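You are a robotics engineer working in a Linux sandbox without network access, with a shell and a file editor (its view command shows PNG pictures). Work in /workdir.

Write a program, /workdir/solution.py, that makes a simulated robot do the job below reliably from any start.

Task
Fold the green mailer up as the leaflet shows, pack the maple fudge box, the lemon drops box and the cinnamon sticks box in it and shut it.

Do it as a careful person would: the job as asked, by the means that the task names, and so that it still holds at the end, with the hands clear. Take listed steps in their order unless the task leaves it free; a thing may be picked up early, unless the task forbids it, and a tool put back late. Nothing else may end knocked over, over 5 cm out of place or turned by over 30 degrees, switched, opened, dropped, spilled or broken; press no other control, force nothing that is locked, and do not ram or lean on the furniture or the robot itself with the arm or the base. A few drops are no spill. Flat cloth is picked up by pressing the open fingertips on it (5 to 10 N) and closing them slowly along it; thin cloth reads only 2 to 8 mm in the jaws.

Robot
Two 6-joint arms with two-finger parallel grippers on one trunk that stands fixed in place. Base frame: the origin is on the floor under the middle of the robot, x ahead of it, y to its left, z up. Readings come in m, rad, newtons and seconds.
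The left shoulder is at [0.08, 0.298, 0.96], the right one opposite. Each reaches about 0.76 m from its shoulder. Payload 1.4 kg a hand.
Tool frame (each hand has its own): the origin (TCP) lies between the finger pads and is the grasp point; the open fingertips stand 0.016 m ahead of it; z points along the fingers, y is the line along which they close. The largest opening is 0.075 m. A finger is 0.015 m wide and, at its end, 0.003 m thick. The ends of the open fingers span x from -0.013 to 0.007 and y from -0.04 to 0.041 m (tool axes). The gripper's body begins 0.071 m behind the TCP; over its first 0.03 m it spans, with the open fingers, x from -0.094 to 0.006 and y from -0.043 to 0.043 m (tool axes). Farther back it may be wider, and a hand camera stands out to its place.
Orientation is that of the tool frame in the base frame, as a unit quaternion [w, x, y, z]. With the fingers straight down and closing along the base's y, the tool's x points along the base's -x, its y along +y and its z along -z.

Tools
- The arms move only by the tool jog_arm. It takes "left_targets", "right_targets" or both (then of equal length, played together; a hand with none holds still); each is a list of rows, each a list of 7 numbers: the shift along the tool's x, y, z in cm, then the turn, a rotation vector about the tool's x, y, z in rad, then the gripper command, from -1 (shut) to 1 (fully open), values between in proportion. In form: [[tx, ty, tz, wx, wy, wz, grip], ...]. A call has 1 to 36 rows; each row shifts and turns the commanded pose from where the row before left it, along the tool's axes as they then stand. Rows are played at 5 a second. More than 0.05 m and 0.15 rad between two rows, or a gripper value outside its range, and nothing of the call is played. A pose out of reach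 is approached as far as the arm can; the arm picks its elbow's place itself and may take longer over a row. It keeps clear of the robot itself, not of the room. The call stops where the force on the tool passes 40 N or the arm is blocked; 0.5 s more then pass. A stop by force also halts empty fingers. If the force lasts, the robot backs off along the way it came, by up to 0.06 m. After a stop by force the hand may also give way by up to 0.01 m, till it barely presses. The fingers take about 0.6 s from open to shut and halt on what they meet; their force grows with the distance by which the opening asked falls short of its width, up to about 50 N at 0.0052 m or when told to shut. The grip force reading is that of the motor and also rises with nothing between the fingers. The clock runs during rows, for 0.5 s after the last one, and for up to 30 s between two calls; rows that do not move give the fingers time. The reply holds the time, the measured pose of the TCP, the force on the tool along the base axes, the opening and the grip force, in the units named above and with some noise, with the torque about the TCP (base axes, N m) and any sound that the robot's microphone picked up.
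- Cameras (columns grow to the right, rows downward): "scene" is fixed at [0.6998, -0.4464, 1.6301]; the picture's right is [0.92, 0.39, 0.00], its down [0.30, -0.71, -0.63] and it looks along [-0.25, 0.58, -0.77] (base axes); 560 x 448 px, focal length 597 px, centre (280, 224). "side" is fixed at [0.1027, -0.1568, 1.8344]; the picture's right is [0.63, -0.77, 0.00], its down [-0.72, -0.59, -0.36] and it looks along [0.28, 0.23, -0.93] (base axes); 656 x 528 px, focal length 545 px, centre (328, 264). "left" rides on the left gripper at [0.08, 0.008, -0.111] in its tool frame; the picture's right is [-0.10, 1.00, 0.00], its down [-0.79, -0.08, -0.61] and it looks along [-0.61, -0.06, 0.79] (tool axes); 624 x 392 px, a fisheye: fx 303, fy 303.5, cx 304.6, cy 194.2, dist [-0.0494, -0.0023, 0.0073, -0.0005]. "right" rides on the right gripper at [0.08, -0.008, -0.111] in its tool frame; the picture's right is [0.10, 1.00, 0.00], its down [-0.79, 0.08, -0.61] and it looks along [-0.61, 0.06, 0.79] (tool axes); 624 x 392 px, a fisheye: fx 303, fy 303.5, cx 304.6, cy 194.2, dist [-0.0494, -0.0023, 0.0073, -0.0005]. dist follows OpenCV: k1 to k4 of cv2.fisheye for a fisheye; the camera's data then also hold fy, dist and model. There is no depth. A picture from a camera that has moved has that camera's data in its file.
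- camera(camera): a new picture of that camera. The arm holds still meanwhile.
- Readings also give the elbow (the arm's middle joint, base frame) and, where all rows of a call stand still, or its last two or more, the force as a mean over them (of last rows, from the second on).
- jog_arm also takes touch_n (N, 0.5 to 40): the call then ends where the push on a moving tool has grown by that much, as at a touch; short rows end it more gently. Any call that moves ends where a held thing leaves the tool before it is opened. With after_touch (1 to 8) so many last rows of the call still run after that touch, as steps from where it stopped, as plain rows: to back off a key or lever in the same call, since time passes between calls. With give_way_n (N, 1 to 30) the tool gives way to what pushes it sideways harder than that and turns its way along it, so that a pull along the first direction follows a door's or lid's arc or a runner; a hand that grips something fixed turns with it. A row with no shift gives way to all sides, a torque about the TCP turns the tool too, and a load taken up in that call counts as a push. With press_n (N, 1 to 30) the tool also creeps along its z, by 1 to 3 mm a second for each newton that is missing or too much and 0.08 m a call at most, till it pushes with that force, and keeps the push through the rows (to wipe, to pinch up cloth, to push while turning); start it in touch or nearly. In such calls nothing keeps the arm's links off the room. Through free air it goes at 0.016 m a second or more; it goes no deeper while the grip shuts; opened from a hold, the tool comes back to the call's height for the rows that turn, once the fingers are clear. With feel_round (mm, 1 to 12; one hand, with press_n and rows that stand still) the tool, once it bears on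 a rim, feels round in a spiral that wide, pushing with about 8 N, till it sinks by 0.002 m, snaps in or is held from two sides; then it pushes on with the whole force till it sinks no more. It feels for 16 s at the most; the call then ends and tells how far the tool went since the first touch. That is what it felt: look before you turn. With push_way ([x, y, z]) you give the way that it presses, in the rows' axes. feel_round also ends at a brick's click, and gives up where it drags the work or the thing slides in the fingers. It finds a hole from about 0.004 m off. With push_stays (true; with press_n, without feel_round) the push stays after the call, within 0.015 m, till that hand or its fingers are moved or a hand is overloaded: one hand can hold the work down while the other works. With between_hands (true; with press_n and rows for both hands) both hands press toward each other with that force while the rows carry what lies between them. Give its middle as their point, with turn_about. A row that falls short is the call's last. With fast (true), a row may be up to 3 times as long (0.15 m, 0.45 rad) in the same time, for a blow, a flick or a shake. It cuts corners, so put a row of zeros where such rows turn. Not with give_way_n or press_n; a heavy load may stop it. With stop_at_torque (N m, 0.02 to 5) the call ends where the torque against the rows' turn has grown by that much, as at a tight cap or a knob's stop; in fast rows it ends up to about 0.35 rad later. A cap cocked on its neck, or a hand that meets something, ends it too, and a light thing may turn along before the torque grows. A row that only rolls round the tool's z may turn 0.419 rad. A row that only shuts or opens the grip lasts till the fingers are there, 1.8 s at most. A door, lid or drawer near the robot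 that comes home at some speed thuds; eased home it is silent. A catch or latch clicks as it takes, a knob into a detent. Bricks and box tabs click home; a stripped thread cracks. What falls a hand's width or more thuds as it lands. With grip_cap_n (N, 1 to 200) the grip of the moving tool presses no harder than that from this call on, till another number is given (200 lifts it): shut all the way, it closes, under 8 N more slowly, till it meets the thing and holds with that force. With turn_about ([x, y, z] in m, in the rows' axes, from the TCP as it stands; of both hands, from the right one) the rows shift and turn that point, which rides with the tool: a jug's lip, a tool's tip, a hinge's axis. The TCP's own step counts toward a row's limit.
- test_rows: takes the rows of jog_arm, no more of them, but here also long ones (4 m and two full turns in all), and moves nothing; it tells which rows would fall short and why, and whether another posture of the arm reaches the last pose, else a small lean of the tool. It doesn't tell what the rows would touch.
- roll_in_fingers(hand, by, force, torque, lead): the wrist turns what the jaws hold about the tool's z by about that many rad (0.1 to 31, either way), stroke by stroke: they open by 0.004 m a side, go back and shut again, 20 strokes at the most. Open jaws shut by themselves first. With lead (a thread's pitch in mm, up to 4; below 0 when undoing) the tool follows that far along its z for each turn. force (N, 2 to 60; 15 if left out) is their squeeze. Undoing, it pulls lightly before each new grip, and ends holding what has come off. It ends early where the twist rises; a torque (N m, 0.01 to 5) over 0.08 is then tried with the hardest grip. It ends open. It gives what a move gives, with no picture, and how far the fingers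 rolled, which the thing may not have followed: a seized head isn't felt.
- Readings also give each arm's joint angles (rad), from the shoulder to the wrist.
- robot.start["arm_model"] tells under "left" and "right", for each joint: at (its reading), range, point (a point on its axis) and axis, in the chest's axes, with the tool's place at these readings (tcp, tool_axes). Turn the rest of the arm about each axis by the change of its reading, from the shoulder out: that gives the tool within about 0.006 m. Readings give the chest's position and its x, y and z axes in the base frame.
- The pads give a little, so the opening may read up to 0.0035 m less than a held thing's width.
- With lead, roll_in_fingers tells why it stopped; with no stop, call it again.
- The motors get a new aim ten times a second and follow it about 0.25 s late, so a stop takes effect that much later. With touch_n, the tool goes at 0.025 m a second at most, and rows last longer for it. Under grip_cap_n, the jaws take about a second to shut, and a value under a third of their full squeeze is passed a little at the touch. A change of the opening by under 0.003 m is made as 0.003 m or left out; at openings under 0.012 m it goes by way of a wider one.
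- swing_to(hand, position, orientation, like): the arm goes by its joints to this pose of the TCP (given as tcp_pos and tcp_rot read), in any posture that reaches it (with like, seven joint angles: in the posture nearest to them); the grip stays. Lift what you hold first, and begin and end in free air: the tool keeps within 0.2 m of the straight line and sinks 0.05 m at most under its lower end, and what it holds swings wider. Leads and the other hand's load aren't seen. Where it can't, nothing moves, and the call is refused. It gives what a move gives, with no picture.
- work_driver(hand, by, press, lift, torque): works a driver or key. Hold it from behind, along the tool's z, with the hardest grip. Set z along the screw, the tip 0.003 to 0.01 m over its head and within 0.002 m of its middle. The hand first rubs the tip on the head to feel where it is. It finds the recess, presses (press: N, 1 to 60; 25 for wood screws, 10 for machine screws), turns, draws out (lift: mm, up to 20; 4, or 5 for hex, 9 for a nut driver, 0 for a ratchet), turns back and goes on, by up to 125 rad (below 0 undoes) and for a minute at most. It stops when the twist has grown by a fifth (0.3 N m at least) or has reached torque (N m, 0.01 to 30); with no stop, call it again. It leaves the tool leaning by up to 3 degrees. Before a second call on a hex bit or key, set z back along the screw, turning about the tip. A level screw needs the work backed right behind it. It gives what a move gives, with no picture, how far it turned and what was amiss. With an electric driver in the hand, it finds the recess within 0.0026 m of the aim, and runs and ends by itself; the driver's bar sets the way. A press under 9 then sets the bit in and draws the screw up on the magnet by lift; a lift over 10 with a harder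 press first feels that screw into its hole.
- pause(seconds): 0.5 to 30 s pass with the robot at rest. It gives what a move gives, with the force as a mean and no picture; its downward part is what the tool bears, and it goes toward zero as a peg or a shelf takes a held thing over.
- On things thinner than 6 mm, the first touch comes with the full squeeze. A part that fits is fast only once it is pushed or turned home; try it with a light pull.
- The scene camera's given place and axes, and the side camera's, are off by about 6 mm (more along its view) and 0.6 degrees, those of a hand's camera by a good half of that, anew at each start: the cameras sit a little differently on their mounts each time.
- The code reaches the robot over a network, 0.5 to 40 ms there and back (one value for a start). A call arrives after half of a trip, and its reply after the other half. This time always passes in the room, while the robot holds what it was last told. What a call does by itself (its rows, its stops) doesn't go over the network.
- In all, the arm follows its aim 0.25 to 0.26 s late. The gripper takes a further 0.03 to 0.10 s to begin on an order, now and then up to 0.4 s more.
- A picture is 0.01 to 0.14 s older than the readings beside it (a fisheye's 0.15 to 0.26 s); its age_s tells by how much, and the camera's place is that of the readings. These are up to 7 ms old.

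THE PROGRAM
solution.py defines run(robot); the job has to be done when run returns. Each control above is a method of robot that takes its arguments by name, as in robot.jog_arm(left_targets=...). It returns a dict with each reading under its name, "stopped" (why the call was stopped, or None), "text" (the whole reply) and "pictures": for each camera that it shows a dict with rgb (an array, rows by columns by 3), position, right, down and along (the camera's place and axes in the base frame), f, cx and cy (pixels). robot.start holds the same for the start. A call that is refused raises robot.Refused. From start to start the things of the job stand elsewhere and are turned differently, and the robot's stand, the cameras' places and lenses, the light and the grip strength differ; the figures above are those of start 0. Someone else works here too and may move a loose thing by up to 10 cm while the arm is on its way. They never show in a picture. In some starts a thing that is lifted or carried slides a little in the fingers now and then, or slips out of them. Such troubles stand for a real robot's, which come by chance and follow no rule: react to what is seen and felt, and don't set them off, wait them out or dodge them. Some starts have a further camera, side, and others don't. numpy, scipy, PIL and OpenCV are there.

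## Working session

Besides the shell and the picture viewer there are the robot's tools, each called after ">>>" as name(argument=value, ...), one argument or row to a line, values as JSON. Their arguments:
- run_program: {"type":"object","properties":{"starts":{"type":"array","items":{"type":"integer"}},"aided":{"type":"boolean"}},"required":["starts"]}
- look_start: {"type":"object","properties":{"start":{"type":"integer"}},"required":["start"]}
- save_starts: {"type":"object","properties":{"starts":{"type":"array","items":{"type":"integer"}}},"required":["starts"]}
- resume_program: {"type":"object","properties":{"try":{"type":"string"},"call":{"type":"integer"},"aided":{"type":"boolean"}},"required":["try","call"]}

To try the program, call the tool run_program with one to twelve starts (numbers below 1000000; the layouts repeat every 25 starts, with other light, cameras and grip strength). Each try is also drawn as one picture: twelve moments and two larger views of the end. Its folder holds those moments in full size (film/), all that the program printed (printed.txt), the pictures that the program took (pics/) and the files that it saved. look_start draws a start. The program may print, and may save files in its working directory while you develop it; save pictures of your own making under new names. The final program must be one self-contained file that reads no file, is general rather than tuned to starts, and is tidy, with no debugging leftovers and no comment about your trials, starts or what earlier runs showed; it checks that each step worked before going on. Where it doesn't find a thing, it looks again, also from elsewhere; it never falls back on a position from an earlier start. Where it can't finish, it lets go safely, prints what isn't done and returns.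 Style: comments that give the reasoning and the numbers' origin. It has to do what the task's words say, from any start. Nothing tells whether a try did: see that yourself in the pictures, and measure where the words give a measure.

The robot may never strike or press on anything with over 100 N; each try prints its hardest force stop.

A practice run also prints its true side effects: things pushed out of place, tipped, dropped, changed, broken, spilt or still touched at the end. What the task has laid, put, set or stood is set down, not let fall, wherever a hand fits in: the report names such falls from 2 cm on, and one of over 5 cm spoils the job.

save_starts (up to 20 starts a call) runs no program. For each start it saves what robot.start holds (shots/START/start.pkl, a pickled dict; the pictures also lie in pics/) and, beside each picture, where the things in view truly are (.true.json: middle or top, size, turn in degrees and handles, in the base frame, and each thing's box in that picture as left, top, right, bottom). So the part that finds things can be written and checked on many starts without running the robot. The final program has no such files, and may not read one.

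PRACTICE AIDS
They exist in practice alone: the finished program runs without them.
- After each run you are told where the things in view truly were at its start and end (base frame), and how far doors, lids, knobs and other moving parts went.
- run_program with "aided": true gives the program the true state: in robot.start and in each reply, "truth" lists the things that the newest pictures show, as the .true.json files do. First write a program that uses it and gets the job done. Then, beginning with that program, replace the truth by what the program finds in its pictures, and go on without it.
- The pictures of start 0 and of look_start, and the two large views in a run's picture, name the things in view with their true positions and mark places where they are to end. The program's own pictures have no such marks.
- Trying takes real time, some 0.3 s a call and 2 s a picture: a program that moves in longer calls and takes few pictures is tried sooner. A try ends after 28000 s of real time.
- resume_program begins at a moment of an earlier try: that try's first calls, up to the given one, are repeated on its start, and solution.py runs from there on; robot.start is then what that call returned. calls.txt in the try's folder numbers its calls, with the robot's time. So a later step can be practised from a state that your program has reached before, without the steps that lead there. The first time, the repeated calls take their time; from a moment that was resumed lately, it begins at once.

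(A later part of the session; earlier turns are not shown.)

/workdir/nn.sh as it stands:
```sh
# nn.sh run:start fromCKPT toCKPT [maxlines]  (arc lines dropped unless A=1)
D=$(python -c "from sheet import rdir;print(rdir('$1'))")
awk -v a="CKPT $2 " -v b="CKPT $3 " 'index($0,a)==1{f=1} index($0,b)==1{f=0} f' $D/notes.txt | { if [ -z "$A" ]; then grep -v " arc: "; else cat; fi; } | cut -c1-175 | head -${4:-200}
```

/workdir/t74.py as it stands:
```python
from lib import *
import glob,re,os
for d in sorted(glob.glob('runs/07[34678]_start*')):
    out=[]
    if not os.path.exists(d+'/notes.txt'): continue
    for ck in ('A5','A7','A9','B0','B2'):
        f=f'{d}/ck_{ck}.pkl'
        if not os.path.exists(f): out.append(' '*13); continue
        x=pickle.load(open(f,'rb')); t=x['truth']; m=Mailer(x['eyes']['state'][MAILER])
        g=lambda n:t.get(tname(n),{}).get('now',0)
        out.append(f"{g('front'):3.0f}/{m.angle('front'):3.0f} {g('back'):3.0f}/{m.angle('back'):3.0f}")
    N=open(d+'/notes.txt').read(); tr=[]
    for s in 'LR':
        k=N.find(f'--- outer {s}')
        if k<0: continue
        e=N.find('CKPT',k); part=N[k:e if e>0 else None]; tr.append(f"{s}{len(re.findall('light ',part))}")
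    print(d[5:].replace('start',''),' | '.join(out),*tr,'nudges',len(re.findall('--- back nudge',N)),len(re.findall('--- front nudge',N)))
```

```bash
cd /workdir; sh nn.sh 79:102 A zz 400 | cut -c1-200 | grep -v " arc: \|look \|rolled: \|touch: \|^press\|^felt\|slid: \|KEY" | head -100; sed -i 's/07\[34678\]/079/' t74.py; OMP_NUM_THREADS=1 python t74.py
```

```text
CKPT A call 180 clock 311.8 wall 266
DARING True
relocate [(['left'], 0.267, 0.209, -89, np.True_), (['left'], 0.267, 0.229, -96, np.True_)]
  192 hold: off [-1 2 -3] w 2.4 F [4 -2 6] front=91 moved [10 -4 1]
  193 lifted: off [0 1 -1] w 2.4 F [6 -1 -2] front=85 TILT10 moved [17 -4 0]
  198 lowered: off [0 0 0] w 2.4 F [-5 -2 0] front=89 back=2 TILT2 moved [-27 16 -89]
   205 see0 558/627 [] [-12 5 1]  | front=75 back=-0
  213 hold: off [-1 1 -1] w 2.4 F [1 0 3] front=91 moved [1 14 1]
  215 lifted: off [-1 1 1] w 2.4 F [0 0 -3] front=86 TILT10 moved [10 10 -1]
  219 lowered: off [0 2 0] w 2.4 F [-2 2 1] front=90 moved [-18 11 -8]
   226 see0 593/659 [] [-12 5 1]  | front=75 outerL=-0
CKPT A0 call 226 clock 423.6 wall 436
--- inner L pinch left 12
  238 shut: off [-6 0 0] w 66.5 F [1 3 21]  moved [1 11 -1]
   249 see0 465/518 ['inner L 23'] [-12 5 1]  | topL=-1 innerL=25
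CKPT A1 call 249 clock 458.7 wall 466
--- back pinch_ear left 9
  261 shut: off [2 6 -2] w 66.3 F [0 -3 20]  moved [5 15 0]
   272 see0 487/529 ['back 17'] [-13 5 1]  | back=17 beR=-0 innerR=22 TILT17
CKPT A2 call 272 clock 494.9 wall 498
  279 hold: off [-2 -3 -2] w 69.7 F [-4 1 24] innerL=16 moved [5 10 -1]
--- back swing right 10
  284 grip: off [-3 -1 -1] w 2.0 F [5 -6 2] innerL=14 wingR=35 moved [7 11 0]
  316 peak7: off [-3 7 5] rot [3 2 -1] w 2.0 F [14 -2 4] Ft [-14 1 -8] back~122 lid=-9 innerL=14 wingR=-18 moved [4 14 0]
   323 see0 384/413 ['back 69'] [-12 5 1] innerL:14>0 | back~69 lid~-5 wingR=-3
CKPT A3 call 323 clock 558.0 wall 564
  332 hold: off [3 -2 -3] w 69.4 F [0 0 26] innerL~20 topR=-6 innerR=7 moved [5 12 -1]
--- back swing_over left 8
  337 grip: off [2 -5 1] w 2.0 F [-2 0 5] back=51 lid=39 wingL=3 outerR=-3 moved [6 20 -3]
  363 peak7: off [-3 -1 -3] w 2.2 F [0 7 4] Ft [2 -10 4] back~159 lid=-65 beL=-70 beR=-70 moved [6 16 -2]
   370 see0 644/672 ['back 92'] [-13 6 1] innerR:5>0 | back~91 lid=-30 beL=-42 beR=-42
CKPT A4 call 370 clock 617.5 wall 621
--- front push_over left 5
  401 peak7: off [1 4 -3] F [0 -5 1] Ft [-2 -3 -6] front=158 feL=-63 feR=-63 moved [6 14 -1]
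   408 see0 620/647 ['front 94'] [-13 6 1]  | front=94 feL=-35 feR=-35
CKPT A5 call 408 clock 658.5 wall 658
relocate [(['left'], 0.31, 0.138, -103, False)]
  419 hold: off [0 0 -1] w 2.4 F [-1 -1 5] Ft [-1 -3 0] topR~-2 innerR~12 moved [5 13 -1]
   427 see0 688/708 [] [-11 6 1]  | 
  435 hold: off [4 -5 -3] w 69.5 F [0 2 24] topR=-4 innerR=4 moved [4 12 -1]
--- back ear L push left 2
  464 peak3: off [1 1 2] w 27.4 F [1 -2 -1] back=75 beL=141 outerR=-3 innerR=6 moved [4 12 -1]
   471 see0 577/611 ['back ear L 85'] [-10 7 1] innerR:6>0 | lid~-32 beL=84
CKPT A6 call 471 clock 752.3 wall 735
--- front ear L push left -1
  498 peak3: off [1 1 -1] F [-1 2 1] Ft [2 -4 -1] front=81 moved [5 12 -1]
   505 see0 639/671 ['front ear L 86'] [-10 8 1] innerR:6>0 | feL=86
CKPT A7 call 505 clock 790.1 wall 768
--- back nudge left 12
  521 nudged: off [0 1 1] F [2 -3 0]  moved [5 12 0]
   526 see0 542/588 ['back 92'] [-10 8 0] innerR:6>0 | lid=-30 wingL=1
CKPT A8 call 526 clock 816.2 wall 792
--- front nudge left 10
  535 nudged: off [1 -5 0] F [0 -1 -1] Ft [0 -4 0]  moved [6 12 -1]
   540 see0 630/679 ['front 92'] [-10 8 1] innerR:6>0 | 
CKPT A9 call 540 clock 833.1 wall 809
relocate [(['left'], 0.314, 0.26, -79, False)]
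  551 hold: off [1 0 0] w 2.4 F [0 1 3] outerR=0 topR~-1 innerR~12 moved [4 12 0]
   559 see0 633/667 [] [-12 7 1]  | 
  568 hold: off [3 -3 -4] w 69.7 F [0 1 26] topR=-4 innerR=4 moved [10 10 -1]
--- outer L roll_strip left 7
table 0.0023
  622 shut: off [-1 3 3] w 8.3 F [1 1 -3] Ft [-5 -2 0] topL=57 innerL=122 moved [9 10 -1]
  624 light True g 45.5: off [-1 2 4] w 8.3 F [1 0 0] Ft [-5 -2 0]  moved [9 10 -1]
  632 down27 clicks 0 g 12.8: off [-2 0 -25] w 10.0 F [-2 -1 17] Ft [-4 -1 -11] topL=61 innerL=119 innerR=3 moved [9 10 -1]
  635 rock: off [2 3 6] w 9.9 F [-4 -2 7] topL=58 innerL=121 outerR=5 TILT5 moved [9 10 -1]
  636 shut: off [0 4 4] w 8.5 F [3 6 -4] outerR=-3 topR=0 innerR=6 TILT3 moved [9 10 -1]
  638 light False g 15.5: off [1 4 5] w 8.8 F [-2 3 0]  TILT3 moved [9 10 -1]
  646 down27 clicks 0 g 20.5: off [-2 0 -18] w 9.7 F [-4 -2 25] Ft [0 1 -16] topL=61 innerL=119 outerR=0 topR=-3 innerR=3 moved [9 10 -1]
  649 rock: off [1 2 5] w 10.9 F [-5 -4 8] topL=58 innerL=122 outerR=4 TILT4 moved [9 10 -1]
  650 shut: off [0 4 5] w 8.3 F [3 3 -4] outerR=-4 topR=1 innerR=7 TILT3 moved [10 9 -1]
  652 light True g 45.9: off [1 4 6] w 8.3 F [-2 2 0]  TILT3 moved [10 9 -1]
  660 down27 clicks 0 g 13.0: off [-2 -1 -21] w 9.9 F [-4 -1 17] Ft [1 1 -10] topL=61 innerL=118 outerR=0 topR=-3 innerR=3 moved [9 9 0]
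  663 rock: off [0 1 6] w 11.1 F [-8 -3 8] topL=58 innerL=122 outerR=4 TILT4 moved [9 9 0]
  664 shut: off [1 3 5] w 8.3 F [2 2 -4] outerR=-5 topR=2 innerR=7 TILT3 moved [10 8 0]
  666 light False g 12.9: off [1 3 6] w 8.8 F [-1 2 0]  TILT3 moved [10 8 0]
  674 down27 clicks 0 g 15.3: off [-2 -1 -18] w 9.4 F [-4 -4 19] Ft [0 6 -11] topL=61 innerL=119 outerR=0 topR=-3 innerR=2 moved [9 9 0]
  677 rock: off [-1 1 7] w 12.6 F [-4 -3 8] topL=58 innerL=121 outerR=3 TILT3 moved [9 9 0]
  678 shut: off [0 4 5] w 8.5 F [3 3 -5] outerR=-5 topR=2 innerR=6 TILT3 moved [10 8 0]
  680 light True g 46.2: off [1 3 6] w 8.3 F [-2 1 0]  TILT3 moved [10 8 0]
  688 down27 clicks 0 g 13.6: off [-1 -1 -22] w 10.0 F [-6 -2 18] Ft [3 6 -12] topL=61 innerL=119 outerR=0 topR=-3 innerR=2 moved [9 9 0]
  691 rock: off [0 1 8] w 11.9 F [-5 -3 8] topL=58 innerL=121 outerR=4 TILT4 moved [9 9 0]
  692 shut: off [0 3 5] w 8.5 F [3 3 -4] outerR=-5 topR=2 innerR=6 TILT4 moved [10 8 0]
  694 light False g 11.3: off [1 3 7] w 8.8 F [-1 1 0]  TILT3 moved [10 8 0]
  702 down27 clicks 0 g 16.9: off [-2 -1 -19] w 9.9 F [-5 -2 22] Ft [1 4 -15] topL=61 innerL=119 outerR=0 topR=-3 innerR=2 moved [9 9 0]
While folding the outer L: the inner wall has not gone home.
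   710 see0 452/517 ['outer L 53'] [-13 7 1] innerL:74>63 | lid~-33 feL=87 beL=84 outerL=52 topL=35 innerL=74
--- outer L roll_strip left 8
  735 shut: off [1 3 1] w 8.5 F [-1 1 -1] Ft [-2 5 -3] topL=58 innerL=122 moved [9 11 -1]
  737 light True g 17.6: off [1 3 1] w 8.7 F [-1 0 0] Ft [-2 5 -3]  moved [9 11 -1]
  745 down27 clicks 0 g 22.2: off [-1 0 -27] w 9.5 F [-4 -4 29] Ft [-1 8 -27] topL=61 innerL=118 moved [9 11 -1]
  748 rock: off [1 2 5] w 11.1 F [-5 -3 7] topL=58 innerL=122 outerR=4 TILT3 moved [9 11 -1]
  749 shut: off [1 4 4] w 8.3 F [2 6 -2] outerR=-2 topR=1 innerR=4 TILT3 moved [9 11 -1]
  751 light False g 17.6: off [1 3 4] w 8.7 F [-2 5 0]  TILT2 moved [9 11 -1]
  759 down27 clicks 0 g 23.7: off [-1 -1 -25] w 9.7 F [-3 -3 30] Ft [0 9 -26] topL=61 innerL=118 outerR=0 topR=-3 moved [9 11 -1]
  762 rock: off [1 1 6] w 11.6 F [-4 -3 7] topL=58 innerL=122 outerR=3 innerR=2 TILT3 moved [9 11 -1]
  763 shut: off [1 4 4] w 8.3 F [4 5 -2] outerR=-2 topR=1 innerR=5 TILT3 moved [9 11 -1]
  765 light True g 38.1: off [2 4 5] w 8.3 F [-1 3 0]  TILT2 moved [9 11 -1]
  773 down27 clicks 0 g 12.0: off [0 0 -25] w 9.9 F [-3 -2 17] Ft [2 5 -15] topL=61 innerL=119 outerR=0 topR=-3 innerR=3 moved [9 10 -1]
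  776 rock: off [0 1 5] w 12.8 F [-4 -2 5] topL=58 innerL=122 outerR=2 TILT2 moved [9 10 -1]
079_102  94/ 94  91/ 91 |  81/ 81  75/ 75 |  92/ 92  92/ 92 |               |               L60 nudges 1 1
079_104  95/ 96  92/ 92 |  80/ 79  76/ 75 |  92/ 92  89/ 88 |  89/ 89  88/ 88 |  90/ 90  88/ 88 L1 R1 nudges 1 1
079_109  95/ 95  90/ 90 |  81/ 81  78/ 78 |  92/ 93  90/ 90 |  90/ 90  88/ 88 |  90/ 90  88/ 89 L1 R1 nudges 1 1
079_124  95/ 95  86/ 87 |  80/ 80  73/ 72 |  92/ 92  87/ 87 |  89/ 89  88/ 88 |  89/ 89  88/ 88 L1 R1 nudges 1 1
079_127  93/ 93  89/ 90 |  80/ 80  73/ 74 |  92/ 93  90/ 91 |  90/ 89  88/ 88 |  90/ 90  88/ 89 L1 R1 nudges 1 1
079_132  93/ 93  89/ 88 |  79/ 79  77/ 77 |  92/ 93  91/ 91 |  88/ 88  88/ 88 |  90/ 91  88/ 88 L1 R1 nudges 1 1
079_139  95/ 95  91/ 91 |  80/ 80  80/ 79 |  92/ 92  92/ 92 |  90/ 89  88/ 88 |  90/ 90  88/ 88 L1 R1 nudges 1 1
079_140  92/ 92  90/ 90 |  78/ 78  76/ 75 |  92/ 92  91/ 91 |  88/ 88  88/ 87 |  89/ 89  88/ 88 L1 R1 nudges 1 1
079_141  94/ 94  91/ 90 |  80/ 80  75/ 75 |  92/ 93  91/ 91 |  89/ 88  88/ 87 |  89/ 90  88/ 88 L1 R1 nudges 1 1
079_143  95/ 95  88/ 89 |  80/ 80  76/ 75 |  92/ 92  89/ 89 |  90/ 90  88/ 88 |  90/ 90  88/ 88 L1 R2 nudges 1 1
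079_145  94/ 94  91/ 90 |  80/ 80  81/ 82 |  92/ 92  92/ 92 |  90/ 90  89/ 88 |  90/ 90  89/ 88 L1 R1 nudges 1 1
079_148  93/ 92  89/ 89 |  77/ 76  76/ 75 |  92/ 92  91/ 91 |  89/ 89  88/ 87 |  89/ 89  88/ 88 L1 R1 nudges 1 1
```

```bash
cd /workdir && cat endst.py; OMP_NUM_THREADS=1 python endst.py 79 2>&1 | cut -c1-220
```

```text
from lib import *
import sys
import glob
for d in sorted(glob.glob(f'/workdir/runs/{int(sys.argv[1]):03d}_start*')):
    L=pickle.load(open(d+'/log.pkl','rb')); out=[]
    for n in ('lid','tuck','wing L','wing R','inner L','inner R','top L','top R'):
        k=next((k for k in range(len(L)-1,-1,-1) if tname(n) in L[k]['fresh']),None); out.append(f"{n.replace(' ','')}={L[k]['truth'][tname(n)]['now']:.0f}@{k-len(L)}")
    N=open(d+'/notes.txt').read().split('\n')
    print(d.split('/')[-1],*out)
    for b in BOXES: print('     ',[l.strip() for l in N if b+' True true' in l][-1])
    print('     ',[l.strip() for l in N if 'held ' in l and '[' in l or 'along' in l or 'DARING' in l])
079_start102 lid=-39@-1 tuck=0@-1 wingL=-1@-1 wingR=-5@-2 innerL=74@-1 innerR=10@-2 topL=35@-1 topR=-2@-2
Traceback (most recent call last):
  File "/workdir/endst.py", line 10, in <module>
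    for b in BOXES: print('     ',[l.strip() for l in N if b+' True true' in l][-1])
                                  ~~~~~~~~~~~~~~~~~~~~~~~~~~~~~~~~~~~~~~~~~~~~~^^^^
IndexError: list index out of range
```

```bash
cd /workdir && cat src/n_job.py
```

```text
# ------------------------------------------------------------------ the job
class Packer(Hands):
    """The steps of the job. Each is looked at afterwards, and tried anew where it has not worked."""

    chance = np.random.default_rng(0)

    def relocate(self, search, things, pressed=False):
        """Slides the mailer to the first place that a search offers and to which there is a way."""
        for _ in range(4):
            self.release()
            legs = plan_slide(self.room, self.mailer, search, things, pressed)
            if legs is None:
                break
            print('relocate', [([s.hand for s in S], *way[-1][:2].round(3).tolist(), round(way[-1][2] / DEG), t) for S, way, t in legs])    #D
            try:
                for strokes, way, tilted in legs:
                    self.slide(strokes, way, tilted)
                    self.review(strokes[-1].hand, {})
                return True
            except Failed as trouble:
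                print(f'While moving the mailer: {trouble}.')
                self.review(strokes[-1].hand, {})
        return False

    def dare(self):
        """From now on, plans with smaller margins. Tells whether that is new."""
        new, self.room.daring = not self.room.daring, DARING
        print('DARING', new)    #D
        return new

    def make_room_for(self, folds):
        """One place for all these folds if there is any, else one for the first few."""
        counts = sorted({min(len(folds), n) for n in (99, 5, 3, 1)}, reverse=True)
        while not any(self.relocate(folding_places, folds[:n], pressed) for pressed in (False, True)[int(self.mailer.flat()):] for n in counts):
            if not self.dare():
                raise NoPlace(f'there is no place at which the {folds[0].name} can be folded')

    def review(self, hand, result):
        """Inspects the mailer; if it is not made out, once more with both hands out of the way."""
        try:
            self.inspect(hand, result)
        except Failed as trouble:
            print(f'While looking: {trouble}.')
            self.hands_off()
            self.inspect(other(hand), result)

    def ready(self, fold, tries):
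        """Gives a stroke for a fold, if there is one here; the other hand then holds the mailer, if that is needed."""
        def jobs():    # after some tries, the next best strokes get their turn
            found = fold.jobs(self.mailer.placed())
            for job in found:
                job.cost = job.cost + self.chance.uniform(0, 0.002 * max(tries - 2, 0))
            return found
        if self.holder and fold.holds and other(self.holder.hand) in fold.hands:
            rest = self.bulk(self.holder.hand)
            for stroke in best_strokes(self.room, jobs(), other(self.holder.hand), self.mailer.place, rest, 3):
                if apart(stroke.bulk(), rest) > 0.012:
                    return stroke
        self.release()
        _, stroke, hold = best_pair(self.room, jobs(), fold.holds and fold.holds(self.mailer.placed()), self.mailer.place, fold.hands)
        if hold:
            self.park(stroke.hand)
            self.grab(hold)
        return stroke

    def make(self, fold, later):
        """Works on a crease until the pictures show it folded and, if it locks, until it has been heard to."""
        loose, moved, self.clicks = False, False, 0
        for tries in range(13):
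            if fold.done(self.mailer, tries) and not loose:
                return
            if tries == 12:
                raise Failed(f'the {fold.name} does not stay folded')
            stroke, result = None, {}
            try:
                stroke = self.ready(fold, tries)
                if not stroke:
                    if not (moved and self.dare()):    # a place that was chosen for this very fold can lack but little
                        self.make_room_for([fold, *later])
                    moved = True
                    continue
                print(f'--- {fold.name} {fold.act} {stroke.hand} {stroke.score * 1000:.0f}')    #D
                result, loose = fold.result, fold.locks
                getattr(self, fold.act)(stroke)
                loose = False
            except NoPlace:
                raise
            except Failed as trouble:
                print(f'While folding the {fold.name}: {trouble}.')
                result = {} if isinstance(trouble, Moved) else result
                if loose and result:    # a strip that looked folded may have sprung open, to about 55 degrees at each crease
                    self.eyes.expect({name: 55 for name in SUBTREE[fold.name] if self.mailer.angle(name) > 55}, 8)
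            self.review(stroke.hand if stroke else self.free_hands()[0], result)
            if fold.done(self.mailer, tries) and not loose:    # what a fold does to the other creases is surer than a poor view of them
                others = {name: angle for name, angle in result.items() if 'ear' in name != fold.name and abs(self.mailer.angle(name) - angle) > 12}
                self.eyes.expect(*((fold.result, 1) if fold.locks else (others, 4)))

    def fold_all(self, folds):
        self.make_room_for(folds)
        for k, fold in enumerate(folds):
            self.make(fold, folds[k + 1:])
        self.release()

    def free(self, box):
        """Draws a box clear of whatever keeps the fingers from it."""
        plan = plan_freeing(self.room, self.mailer, box)
        if plan:
            print('--- free', box.name, plan[0].hand, plan[1][-1])    #D
            try:
                self.draw_box(*plan, box)
            except Failed as trouble:
                print(f'While drawing the {box.name} box clear: {trouble}.')
            self.locate(box)
        return bool(plan)

    def pack(self, box, level):
        """Works on a box until the pictures show it inside the mailer."""
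        for _ in range(10):
            plan = Transfer(self.mailer, box, level).plan(self.room, self.mailer)
            if not plan:
                moves = (self.relocate(packing_places, self.boxes[:n]) for n in range(len(self.boxes), level, -1))
                if not (self.free(box) or any(moves) or self.dare()):
                    break
                continue
            fetch, put = plan
            print(f'--- {box.name} {fetch.hand} {fetch.score * 1000:.0f}', put.steps[0].mailer is not None)    #D
            try:
                self.lift_box(fetch, box)
                put.shift_load((fetch.tip - put.tip) @ put.R[0])
                self.set_box(put, box)
            except Failed as trouble:
                print(f'While packing the {box.name} box: {trouble}.')
                self.unload(fetch, box)
            self.review(fetch.hand, {})
            self.locate(box)
            if box.packed:
                return
        raise Failed(f'the {box.name} box is not in the mailer')

    def prepare_packing(self):    #D
        for box in self.boxes:    #D
            self.locate(box)    #D
        self.relocate(packing_places, self.boxes)    #D

    def pack_all(self):
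        for box in self.boxes:
            self.locate(box)
        self.relocate(packing_places, self.boxes)
        for level, box in enumerate(self.boxes):
            self.pack(box, level)

    def shut_lid(self):
        self.fold_all(LID)
        for hand in HANDS:
            self.park(hand)
        self.wait(3)    # a lid that is not held by its tuck comes up again
        self.review(HANDS[0], {'lid': self.mailer.angle('lid')})
        self.make(LID[-1], [])

    def hands_off(self):
        """Lets go of everything and takes both hands away."""
        for act in (self.release, *(functools.partial(step, hand) for step in (self.lower_load, self.park) for hand in HANDS)):
            try:
                act()
            except Failed as trouble:
                print(f'While taking the hands away: {trouble}.')


def run(robot):
    packer = Packer(robot)
    steps = [('finding the things', packer.survey), ('calibrating the hands', packer.calibrate),
             ('raising the front wall', lambda: packer.fold_all(FRONT)), ('folding the walls', lambda: packer.fold_all(WALLS)),
             ('folding the right side', lambda: packer.fold_all(RIGHT_SIDE)), ('packing the boxes', packer.pack_all), ('shutting the lid', packer.shut_lid)]
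    try:
        while steps:
            steps[0][1]()
            del steps[0]
        print('The mailer is folded, packed and shut.')
    except Exception as trouble:    # whatever it is, the hands still have to let go
        print(f'Stopped, since {trouble}. Not done: {", ".join(name for name, _ in steps)}.')
    packer.hands_off()
```

```bash
cd /workdir && cat src/k_folds.py; cat x_run.py; cat mk.sh
```

```text
# --------------------------------------------------- the folds, in their order
class Fold:
    """The work on one crease: its strokes, how they are played, the angles that they leave and the least that will do."""

    def __init__(self, name, least, act, jobs, result, holds=None, hands=HANDS, locks=False, easing=0):
        self.name, self.least, self.act, self.jobs = name, least, act, jobs
        self.result, self.holds, self.hands, self.locks = result, holds, hands, locks
        self.easing = easing    # where pictures hardly tell the angle, the stroke is made once for certain, and so much less will do with each try

    def done(self, mailer, tries):
        return bool(tries or not self.easing) and mailer.angle(self.name) >= self.least - self.easing * tries


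def strip_holds(m):
    return hold_jobs(m, -1) + hold_jobs(m, 1)


def strip_pinch(side):
    strip = [f'{part} {side}' for part in ('inner', 'top', 'outer')]
    return Fold(strip[0], 12, 'pinch', lambda m: pinch_jobs(m, strip[0], [(SIDES[side] * 171.5, 0)], (*strip, 'table')), {strip[0]: 22})


def both_ears(wall, angle):
    return {f'{wall} ear {side}': angle for side in SIDES}


def ear_folds(side, holds, hand, leaning):
    """The push on an ear leaves its wall leaning at some angle."""
    return [Fold(name, 78, 'push', lambda m, name=name: ear_jobs(m, name, 152), {name: 87, PANELS[name].parent: leaning}, holds, [hand])
            for name in (f'back ear {side}', f'front ear {side}')]


def strip_fold(side, holds, hand):
    result = {f'outer {side}': 90, f'top {side}': 79, f'inner {side}': 101, f'front ear {side}': 90, f'back ear {side}': 90, 'front': 89, 'back': 89}
    return Fold(f'outer {side}', 85, 'roll_strip', lambda m: strip_jobs(m, side), result, holds, [hand], locks=True)


def wing_fold(side, hand):
    """Under 92 degrees, a wing comes down on top of the side wall."""
    return Fold('wing ' + side, 92, 'push', lambda m: wing_jobs(m, side, 158), {'wing ' + side: 98}, handle_jobs, [hand])


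BESIDE_FRONT = ('front ear L', 'front ear R', 'outer L', 'outer R', 'floor', 'front', 'table')
BESIDE_BACK = ('back ear L', 'back ear R', 'wing L', 'wing R', 'outer L', 'outer R', 'back', 'table')
# A wall is first raised by an ear: there, both fingertips find an edge.
FRONT = [Fold('front', 12, 'pinch_ear', lambda m: pinch_jobs(m, 'front', [(-105, -55), (105, -55)], BESIDE_FRONT), {'front': 20}),
         Fold('front', 55, 'raise_front', lambda m: pinch_jobs(m, 'front', [(x, -57.5) for x in (-70, -30, 30, 70)], BESIDE_FRONT, True), {'front': 73}),
         strip_pinch('R')]
# The strips' ends are pinched up early, while nothing stands in the hand's way; the right one then also
# clears the boxes' board. Where a wall is folded nearly flat, its ears meet the side strips and are bent back.
WALLS = [strip_pinch('L'),
         Fold('back', 12, 'pinch_ear', lambda m: pinch_jobs(m, 'back', [(-108, 55), (108, 55)], BESIDE_BACK), {'back': 19}),
         Fold('back', 50, 'swing', lambda m: back_jobs(m, 128), {'back': 66, 'lid': 0}, strip_holds),
         Fold('back', 84, 'swing_over', lambda m: lid_jobs(m, 154), {'back': 91, 'lid': -31, **both_ears('back', -39)}, strip_holds, ['left']),
         Fold('front', 84, 'push_over', lambda m: front_jobs(m, 155), {'front': 93, **both_ears('front', -37)}, strip_holds, ['left']),
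         *ear_folds('L', strip_holds, 'left', 78),
         *(Fold(wall, 86, 'nudge', lambda m, wall=wall: nudge_jobs(m, wall), {wall: 91}, strip_holds, ['left'], easing=1.5) for wall in ('back', 'front')),
         strip_fold('L', strip_holds, 'left')]
RIGHT_SIDE = [*ear_folds('R', side_wall_jobs, 'right', 89), strip_fold('R', side_wall_jobs, 'right')]
# The tuck flap is only half folded: its spring is what holds the lid shut.
LID = [Fold('tuck', 55, 'swing', lambda m: tuck_jobs(m, 118), {'tuck': 69, 'lid': -38}, handle_jobs),
       wing_fold('L', 'left'), wing_fold('R', 'right'),
       Fold('lid', 85, 'shut', shut_jobs, {'lid': 91, 'tuck': 90, 'wing L': 95, 'wing R': 95})]


# ---------------------------------------------------------- where to work
GRAZE = 0.006    # the room's blocks are this much larger than the things, so a way may cut into them that far


class Ways:
    """The mailer's cheapest ways to all places of a grid round it; the closer a way passes anything, the more it costs."""

    def __init__(self, room, mailer, handles, turning, tilted):
        half = np.array([26, 26, 30 * turning])
        self.cells = np.indices(2 * half + 1).reshape(3, -1).T - half
        self.places, self.start = mailer.place + self.cells * [0.01, 0.01, 4 * DEG], len(self.cells) // 2
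        middles, (gap, level) = self.places[:, :2], np.full((2, len(self.cells)), -9.0)
        reach = cdist(middles, [base[:2] for base in BASE.values()]).min(1)
        near = (reach < 0.5) & (middles[:, 0] > 0.19) & (np.linalg.norm(middles - room.cleared[:2], axis=1) < 0.26)
        near &= np.abs(self.places[:, 2] + np.pi / 3) < max(1.3, abs(mailer.yaw + np.pi / 3) + 0.01)    # the lid stays on the far side
        near |= np.abs(self.cells[:, :2]).max(1) < 11 * (not near[self.start])    # someone may have pushed it out of these bounds
        for part in np.array_split(np.flatnonzero(near), 20):
            level[part] = room.fits(mailer, self.places[part])
            gap[part] = room.fits(mailer, self.places[part], True) if tilted else level[part]
        if handles:    # close to the trunk, no hand has room at a wall; that hardly depends on y
            row, held = near & (self.cells[:, 1] == 0) & (middles[:, 0] < 0.36), np.ones(len(gap), bool)
            held[row] = np.max([job.rank(room.bare(), hand, self.places[row]).max(1) for job in handles for hand in HANDS], 0) > -1
            gap[~held.reshape(2 * half + 1).all(1, keepdims=True).repeat(2 * half[1] + 1, 1).ravel()] = -9
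        free = gap > min(-GRAZE, gap[self.start] - 0.002)
        nodes, toll = np.flatnonzero(free), 1 + (np.maximum(0.024 - gap, 0) / 0.005) ** 2    # pictures place things within some 0.01 m
        steps = np.array(list(itertools.product((-1, 0, 1), repeat=3)))
        cells = self.cells[nodes, None] + steps
        a, b = np.repeat(nodes, len(steps)), np.ravel_multi_index((cells + half).reshape(-1, 3).T, 2 * half + 1, mode='clip')
        length = 0.01 * np.linalg.norm(self.cells[a] - self.cells[b], axis=1)
        graph = csr_matrix(((length * (toll[a] + toll[b]) / 2)[free[b]], (a[free[b]], b[free[b]])), (len(gap),) * 2)
        self.cost, self.before = dijkstra(graph, indices=self.start, return_predecessors=True)
        self.restful = np.isfinite(self.cost) & (level > min(0.004, level[self.start] - 0.001))

    def ends(self, strides):
        """Some of the places at which the mailer may stand, and what it costs to go there, as metres of spare room."""
        ends = np.flatnonzero(self.restful & np.all(self.cells % strides == 0, 1))
        return self.places[ends], 0.01 * self.cost[ends] + 0.002 * (ends != self.start)

    def to(self, place):
        nodes = [np.abs(self.places - place).sum(1).argmin()]
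        while nodes[-1] != self.start:
            nodes.append(self.before[nodes[-1]])
        way = self.places[nodes[::-1]]
        for _ in range(3):    # rounds off the grid's corners
            way[1:-1] += (way[:-2] + way[2:] - 2 * way[1:-1]) / 4
        return way


def top_rank(room, jobs, hand, places):
    return np.max([job.rank(room, hand, places, care=0.6).max(1, initial=-1) for job in jobs], 0)


def folding_places(room, mailer, ways, folds):
    """Places at which all these folds can be made, each with its cost, the roomiest first."""
    places, cost = ways.ends(2 if ways.cells[:, 2].any() else 1)
    if mailer.flat():    # the walls are folded with the lid away from the robot, so it had better turn that way at once
        cost += 0.01 * np.abs(places[:, 2] + np.pi / 2)
    shape, tasks = mailer.placed(), []
    for fold in folds:
        tasks.append((fold.jobs(shape), fold.holds and fold.holds(shape), fold.hands))
        shape = shape.bent(fold.result)
    for jobs, _, hands in sorted(tasks, key=lambda task: sum(job.spare.size * len(job.steps) for job in task[0])):
        score = np.max([top_rank(room, jobs, hand, places) for hand in hands], 0)
        places, cost = (a[score > -1] for a in (places, cost - score))
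    for k in np.argsort(cost)[:40]:
        if all(best_pair(room, jobs, holds, places[k], hands, 60 if room.daring else 4)[1] for jobs, holds, hands in tasks if holds):
            yield cost[k], places[k]


def packing_places(room, mailer, ways, boxes):
    """Places at which the boxes still outside can be packed, with as few as can be put down on the way."""
    places, cost = ways.ends([4, 4, 5])
    transfers = [Transfer(mailer, box, level) for level, box in enumerate(boxes) if not box.packed]
    found = []
    for place, price in zip(places[np.argsort(cost)], np.sort(cost)):
        if len(found) > 5 and price > min(total for total, _ in found):
            break
        for transfer in transfers[::-1]:
            price += transfer.price(room, mailer.placed(place))
            if price > 1:
                break
        else:
            found.append((price, place))
    for price, place in sorted(found, key=lambda pair: pair[0]):
        if all(transfer.plan(room, mailer.placed(place)) for transfer in transfers):
            yield price, place


def in_one_hand(room, jobs, way):
    """Grips that follow a way one after the other, each as far as it can."""
    ranks, legs, at = [(job, hand, job.rank(room, hand, way)) for job in jobs for hand in HANDS], [], 0
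    while at < len(way) - 1:
        end, score, k, job, hand = max(((at + (worst > -1).sum(), worst[worst > -1].min(initial=1), k, job, hand) for job, hand, rank in ranks
                                        for k, worst in enumerate(np.minimum.accumulate(rank[at:]).T)), key=lambda found: found[:2])
        if end < at + 2:
            return None
        legs.append(([Stroke(job, hand, k, score, way[at])], way[at + 1:end]))
        at = end - 1
    return legs


def in_both_hands(room, jobs, way):
    """Card that one hand presses on the table does not turn along with it; two hands far apart do turn it."""
    def best(job, hand, part, rest=None):
        rank = job.rank(room, hand, part[::-2], rest).min(0)
        return Stroke(job, hand, rank.argmax(), rank.max(), part[0])
    if np.ptp(way[:, 2]) < DEG:
        return in_one_hand(room, jobs, way)
    for count in sorted({len(way), min(len(way), 12), min(len(way), 6)})[::-1]:
        part, pairs = way[:count], []
        for first in (best(job, 'right', part) for job in jobs):
            if first.score > -1:
                rest = first.bulk(part[::3])
                for job in jobs:
                    lever = np.linalg.norm(job.steps[-1].point - first.steps[-1].point)
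                    if lever > 0.18 and (second := best(job, 'left', part, rest)).score > -1:
                        pairs.append((min(first.score, second.score) + 0.01 * lever, [first, second]))
        if pairs:
            later = in_both_hands(room, jobs, way[count - 1:])
            return None if later is None else [(max(pairs, key=lambda pair: pair[0])[1], part[1:]), *later]
    return None


def plan_slide(room, mailer, search, things, pressed):
    """The legs of the mailer's way to the best place that a search offers: the grips of each, the places that it passes, and whether it is tilted.

    Turning the blank with both hands, or tilting it, has to gain some room to be worth the trouble."""
    def offers(handles, turning, tilted, trouble):
        jobs = [job for job in handles(mailer.placed()) if len(job.kept)]
        ways = Ways(room, mailer, [] if pressed else jobs, turning, tilted)
        for cost, place in itertools.islice(search(room, mailer, ways, things), 12):
            yield cost + trouble, ways.to(place), jobs, tilted
    kinds = [(drag_jobs, False, False, 0), (drag_jobs, True, False, 0.008)] if pressed else [(handle_jobs, True, False, 0)]
    if not pressed and mailer.angle('back') < 30:
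        kinds.append((front_wall_jobs, True, True, 0.01))
    for _, way, jobs, tilted in heapq.merge(*(offers(*kind) for kind in kinds), key=lambda offer: offer[0]):
        if len(way) == 1:
            return []
        legs = jobs and (in_both_hands if pressed else in_one_hand)(room, jobs, way)
        if legs:
            return [(strokes, part, tilted and room.fits(mailer, part).min() < ROOMY) for strokes, part in legs]
    return None
def verr(w,st):
    t=tm(w.robot); m=Mailer(st[MAILER]); fr=LOG[-1]['fresh']; ab=lambda n:n.replace('front ear ','fe').replace('back ear ','be').replace(' ','')
    return str(((m.place-t.place)*[1e3,1e3,1/DEG]).round())+' '+' '.join(f"{ab(n)}:{t.angle(n):.0f}>{m.angle(n):.0f}" for n in CREASES if abs(t.angle(n)-m.angle(n))>4 and tname(n) in fr and n[:3]!='top')
def judged(w,k,f,main):
    if w.robot.truth: say(f"   {w.robot.n} see{k} {f.found.sum()}/{len(f.found)}{'' if f.matches else ' NO'}{'' if all(map(f.sure_of,main)) else ' ??'}",[f'{n} {f.state[INDEX[n]]/DEG:.0f}' for n in main],verr(w,f.state),'|',angs(w.robot))
    else: say(f"   {w.robot.n} see{k} {f.found.sum()}/{len(f.found)}{'' if f.matches else ' NO'}{'' if all(map(f.sure_of,main)) else ' ??'}",[f'{n} {f.state[INDEX[n]]/DEG:.0f}' for n in main])
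def aimed(w,box,score,p):
    if not w.robot.truth: return
    b=true_box(w.robot.truth,box.name); say('     aim',round(score,2),((p-b.place)[:2]*1000).round(1),round(((p[2]-b.place[2])/DEG+90)%180-90,1))
Watcher.judged,Watcher.aimed=judged,aimed
_check,_inspect,_locate=Watcher.check,Watcher.inspect,Watcher.locate
def check(w,views):
    h=views[0].name; rel=lambda:loc(w,w.arms[h].pose()[0]); b=rel(); ok=_check(w,views); say('   look',w.robot.n,h,len(views),'' if ok else 'NO MATCH',(rel()-b).round(0),verr(w,w.eyes.state) if w.robot.truth else ''); return ok
def inspect(w,hand,result):
    w.info=dict(before=w.eyes.state.copy(),result=result); _inspect(w,hand,result); w.info=None
def locate(w,box):
    w.info=dict(box=box.name); _locate(w,box); w.info=None
    if w.robot.truth: b=true_box(w.robot.truth,box.name); say('    ',w.robot.n,box.name,box.packed,'true',loc(w,np.r_[b.place[:2],b.bottom]),round((b.place[2]-w.mailer.yaw)/DEG),'tilt',w.robot.truth[box.name+' box']['tilt'],'err',((box.place-b.place)[:2]*1000).round())
Watcher.check,Watcher.inspect,Watcher.locate=check,inspect,locate
def main(w): whole(w)
# usage: mk.sh exp.py [run:start/ckpt ...]
cd /workdir; cat src/[a-w]_*.py src/dbg.py $1 > solution.py; shift
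for s in "$@"; do D=$(python -c "from sheet import rdir;print(rdir('${s%/*}'))"); echo "CK.append('$(base64 -w0 $D/ck_${s#*/}.pkl)')" >> solution.py; echo $(basename $D) $(grep "CKPT ${s#*/} " $D/notes.txt); done
python -c "import ast;ast.parse(open('solution.py').read())"
```

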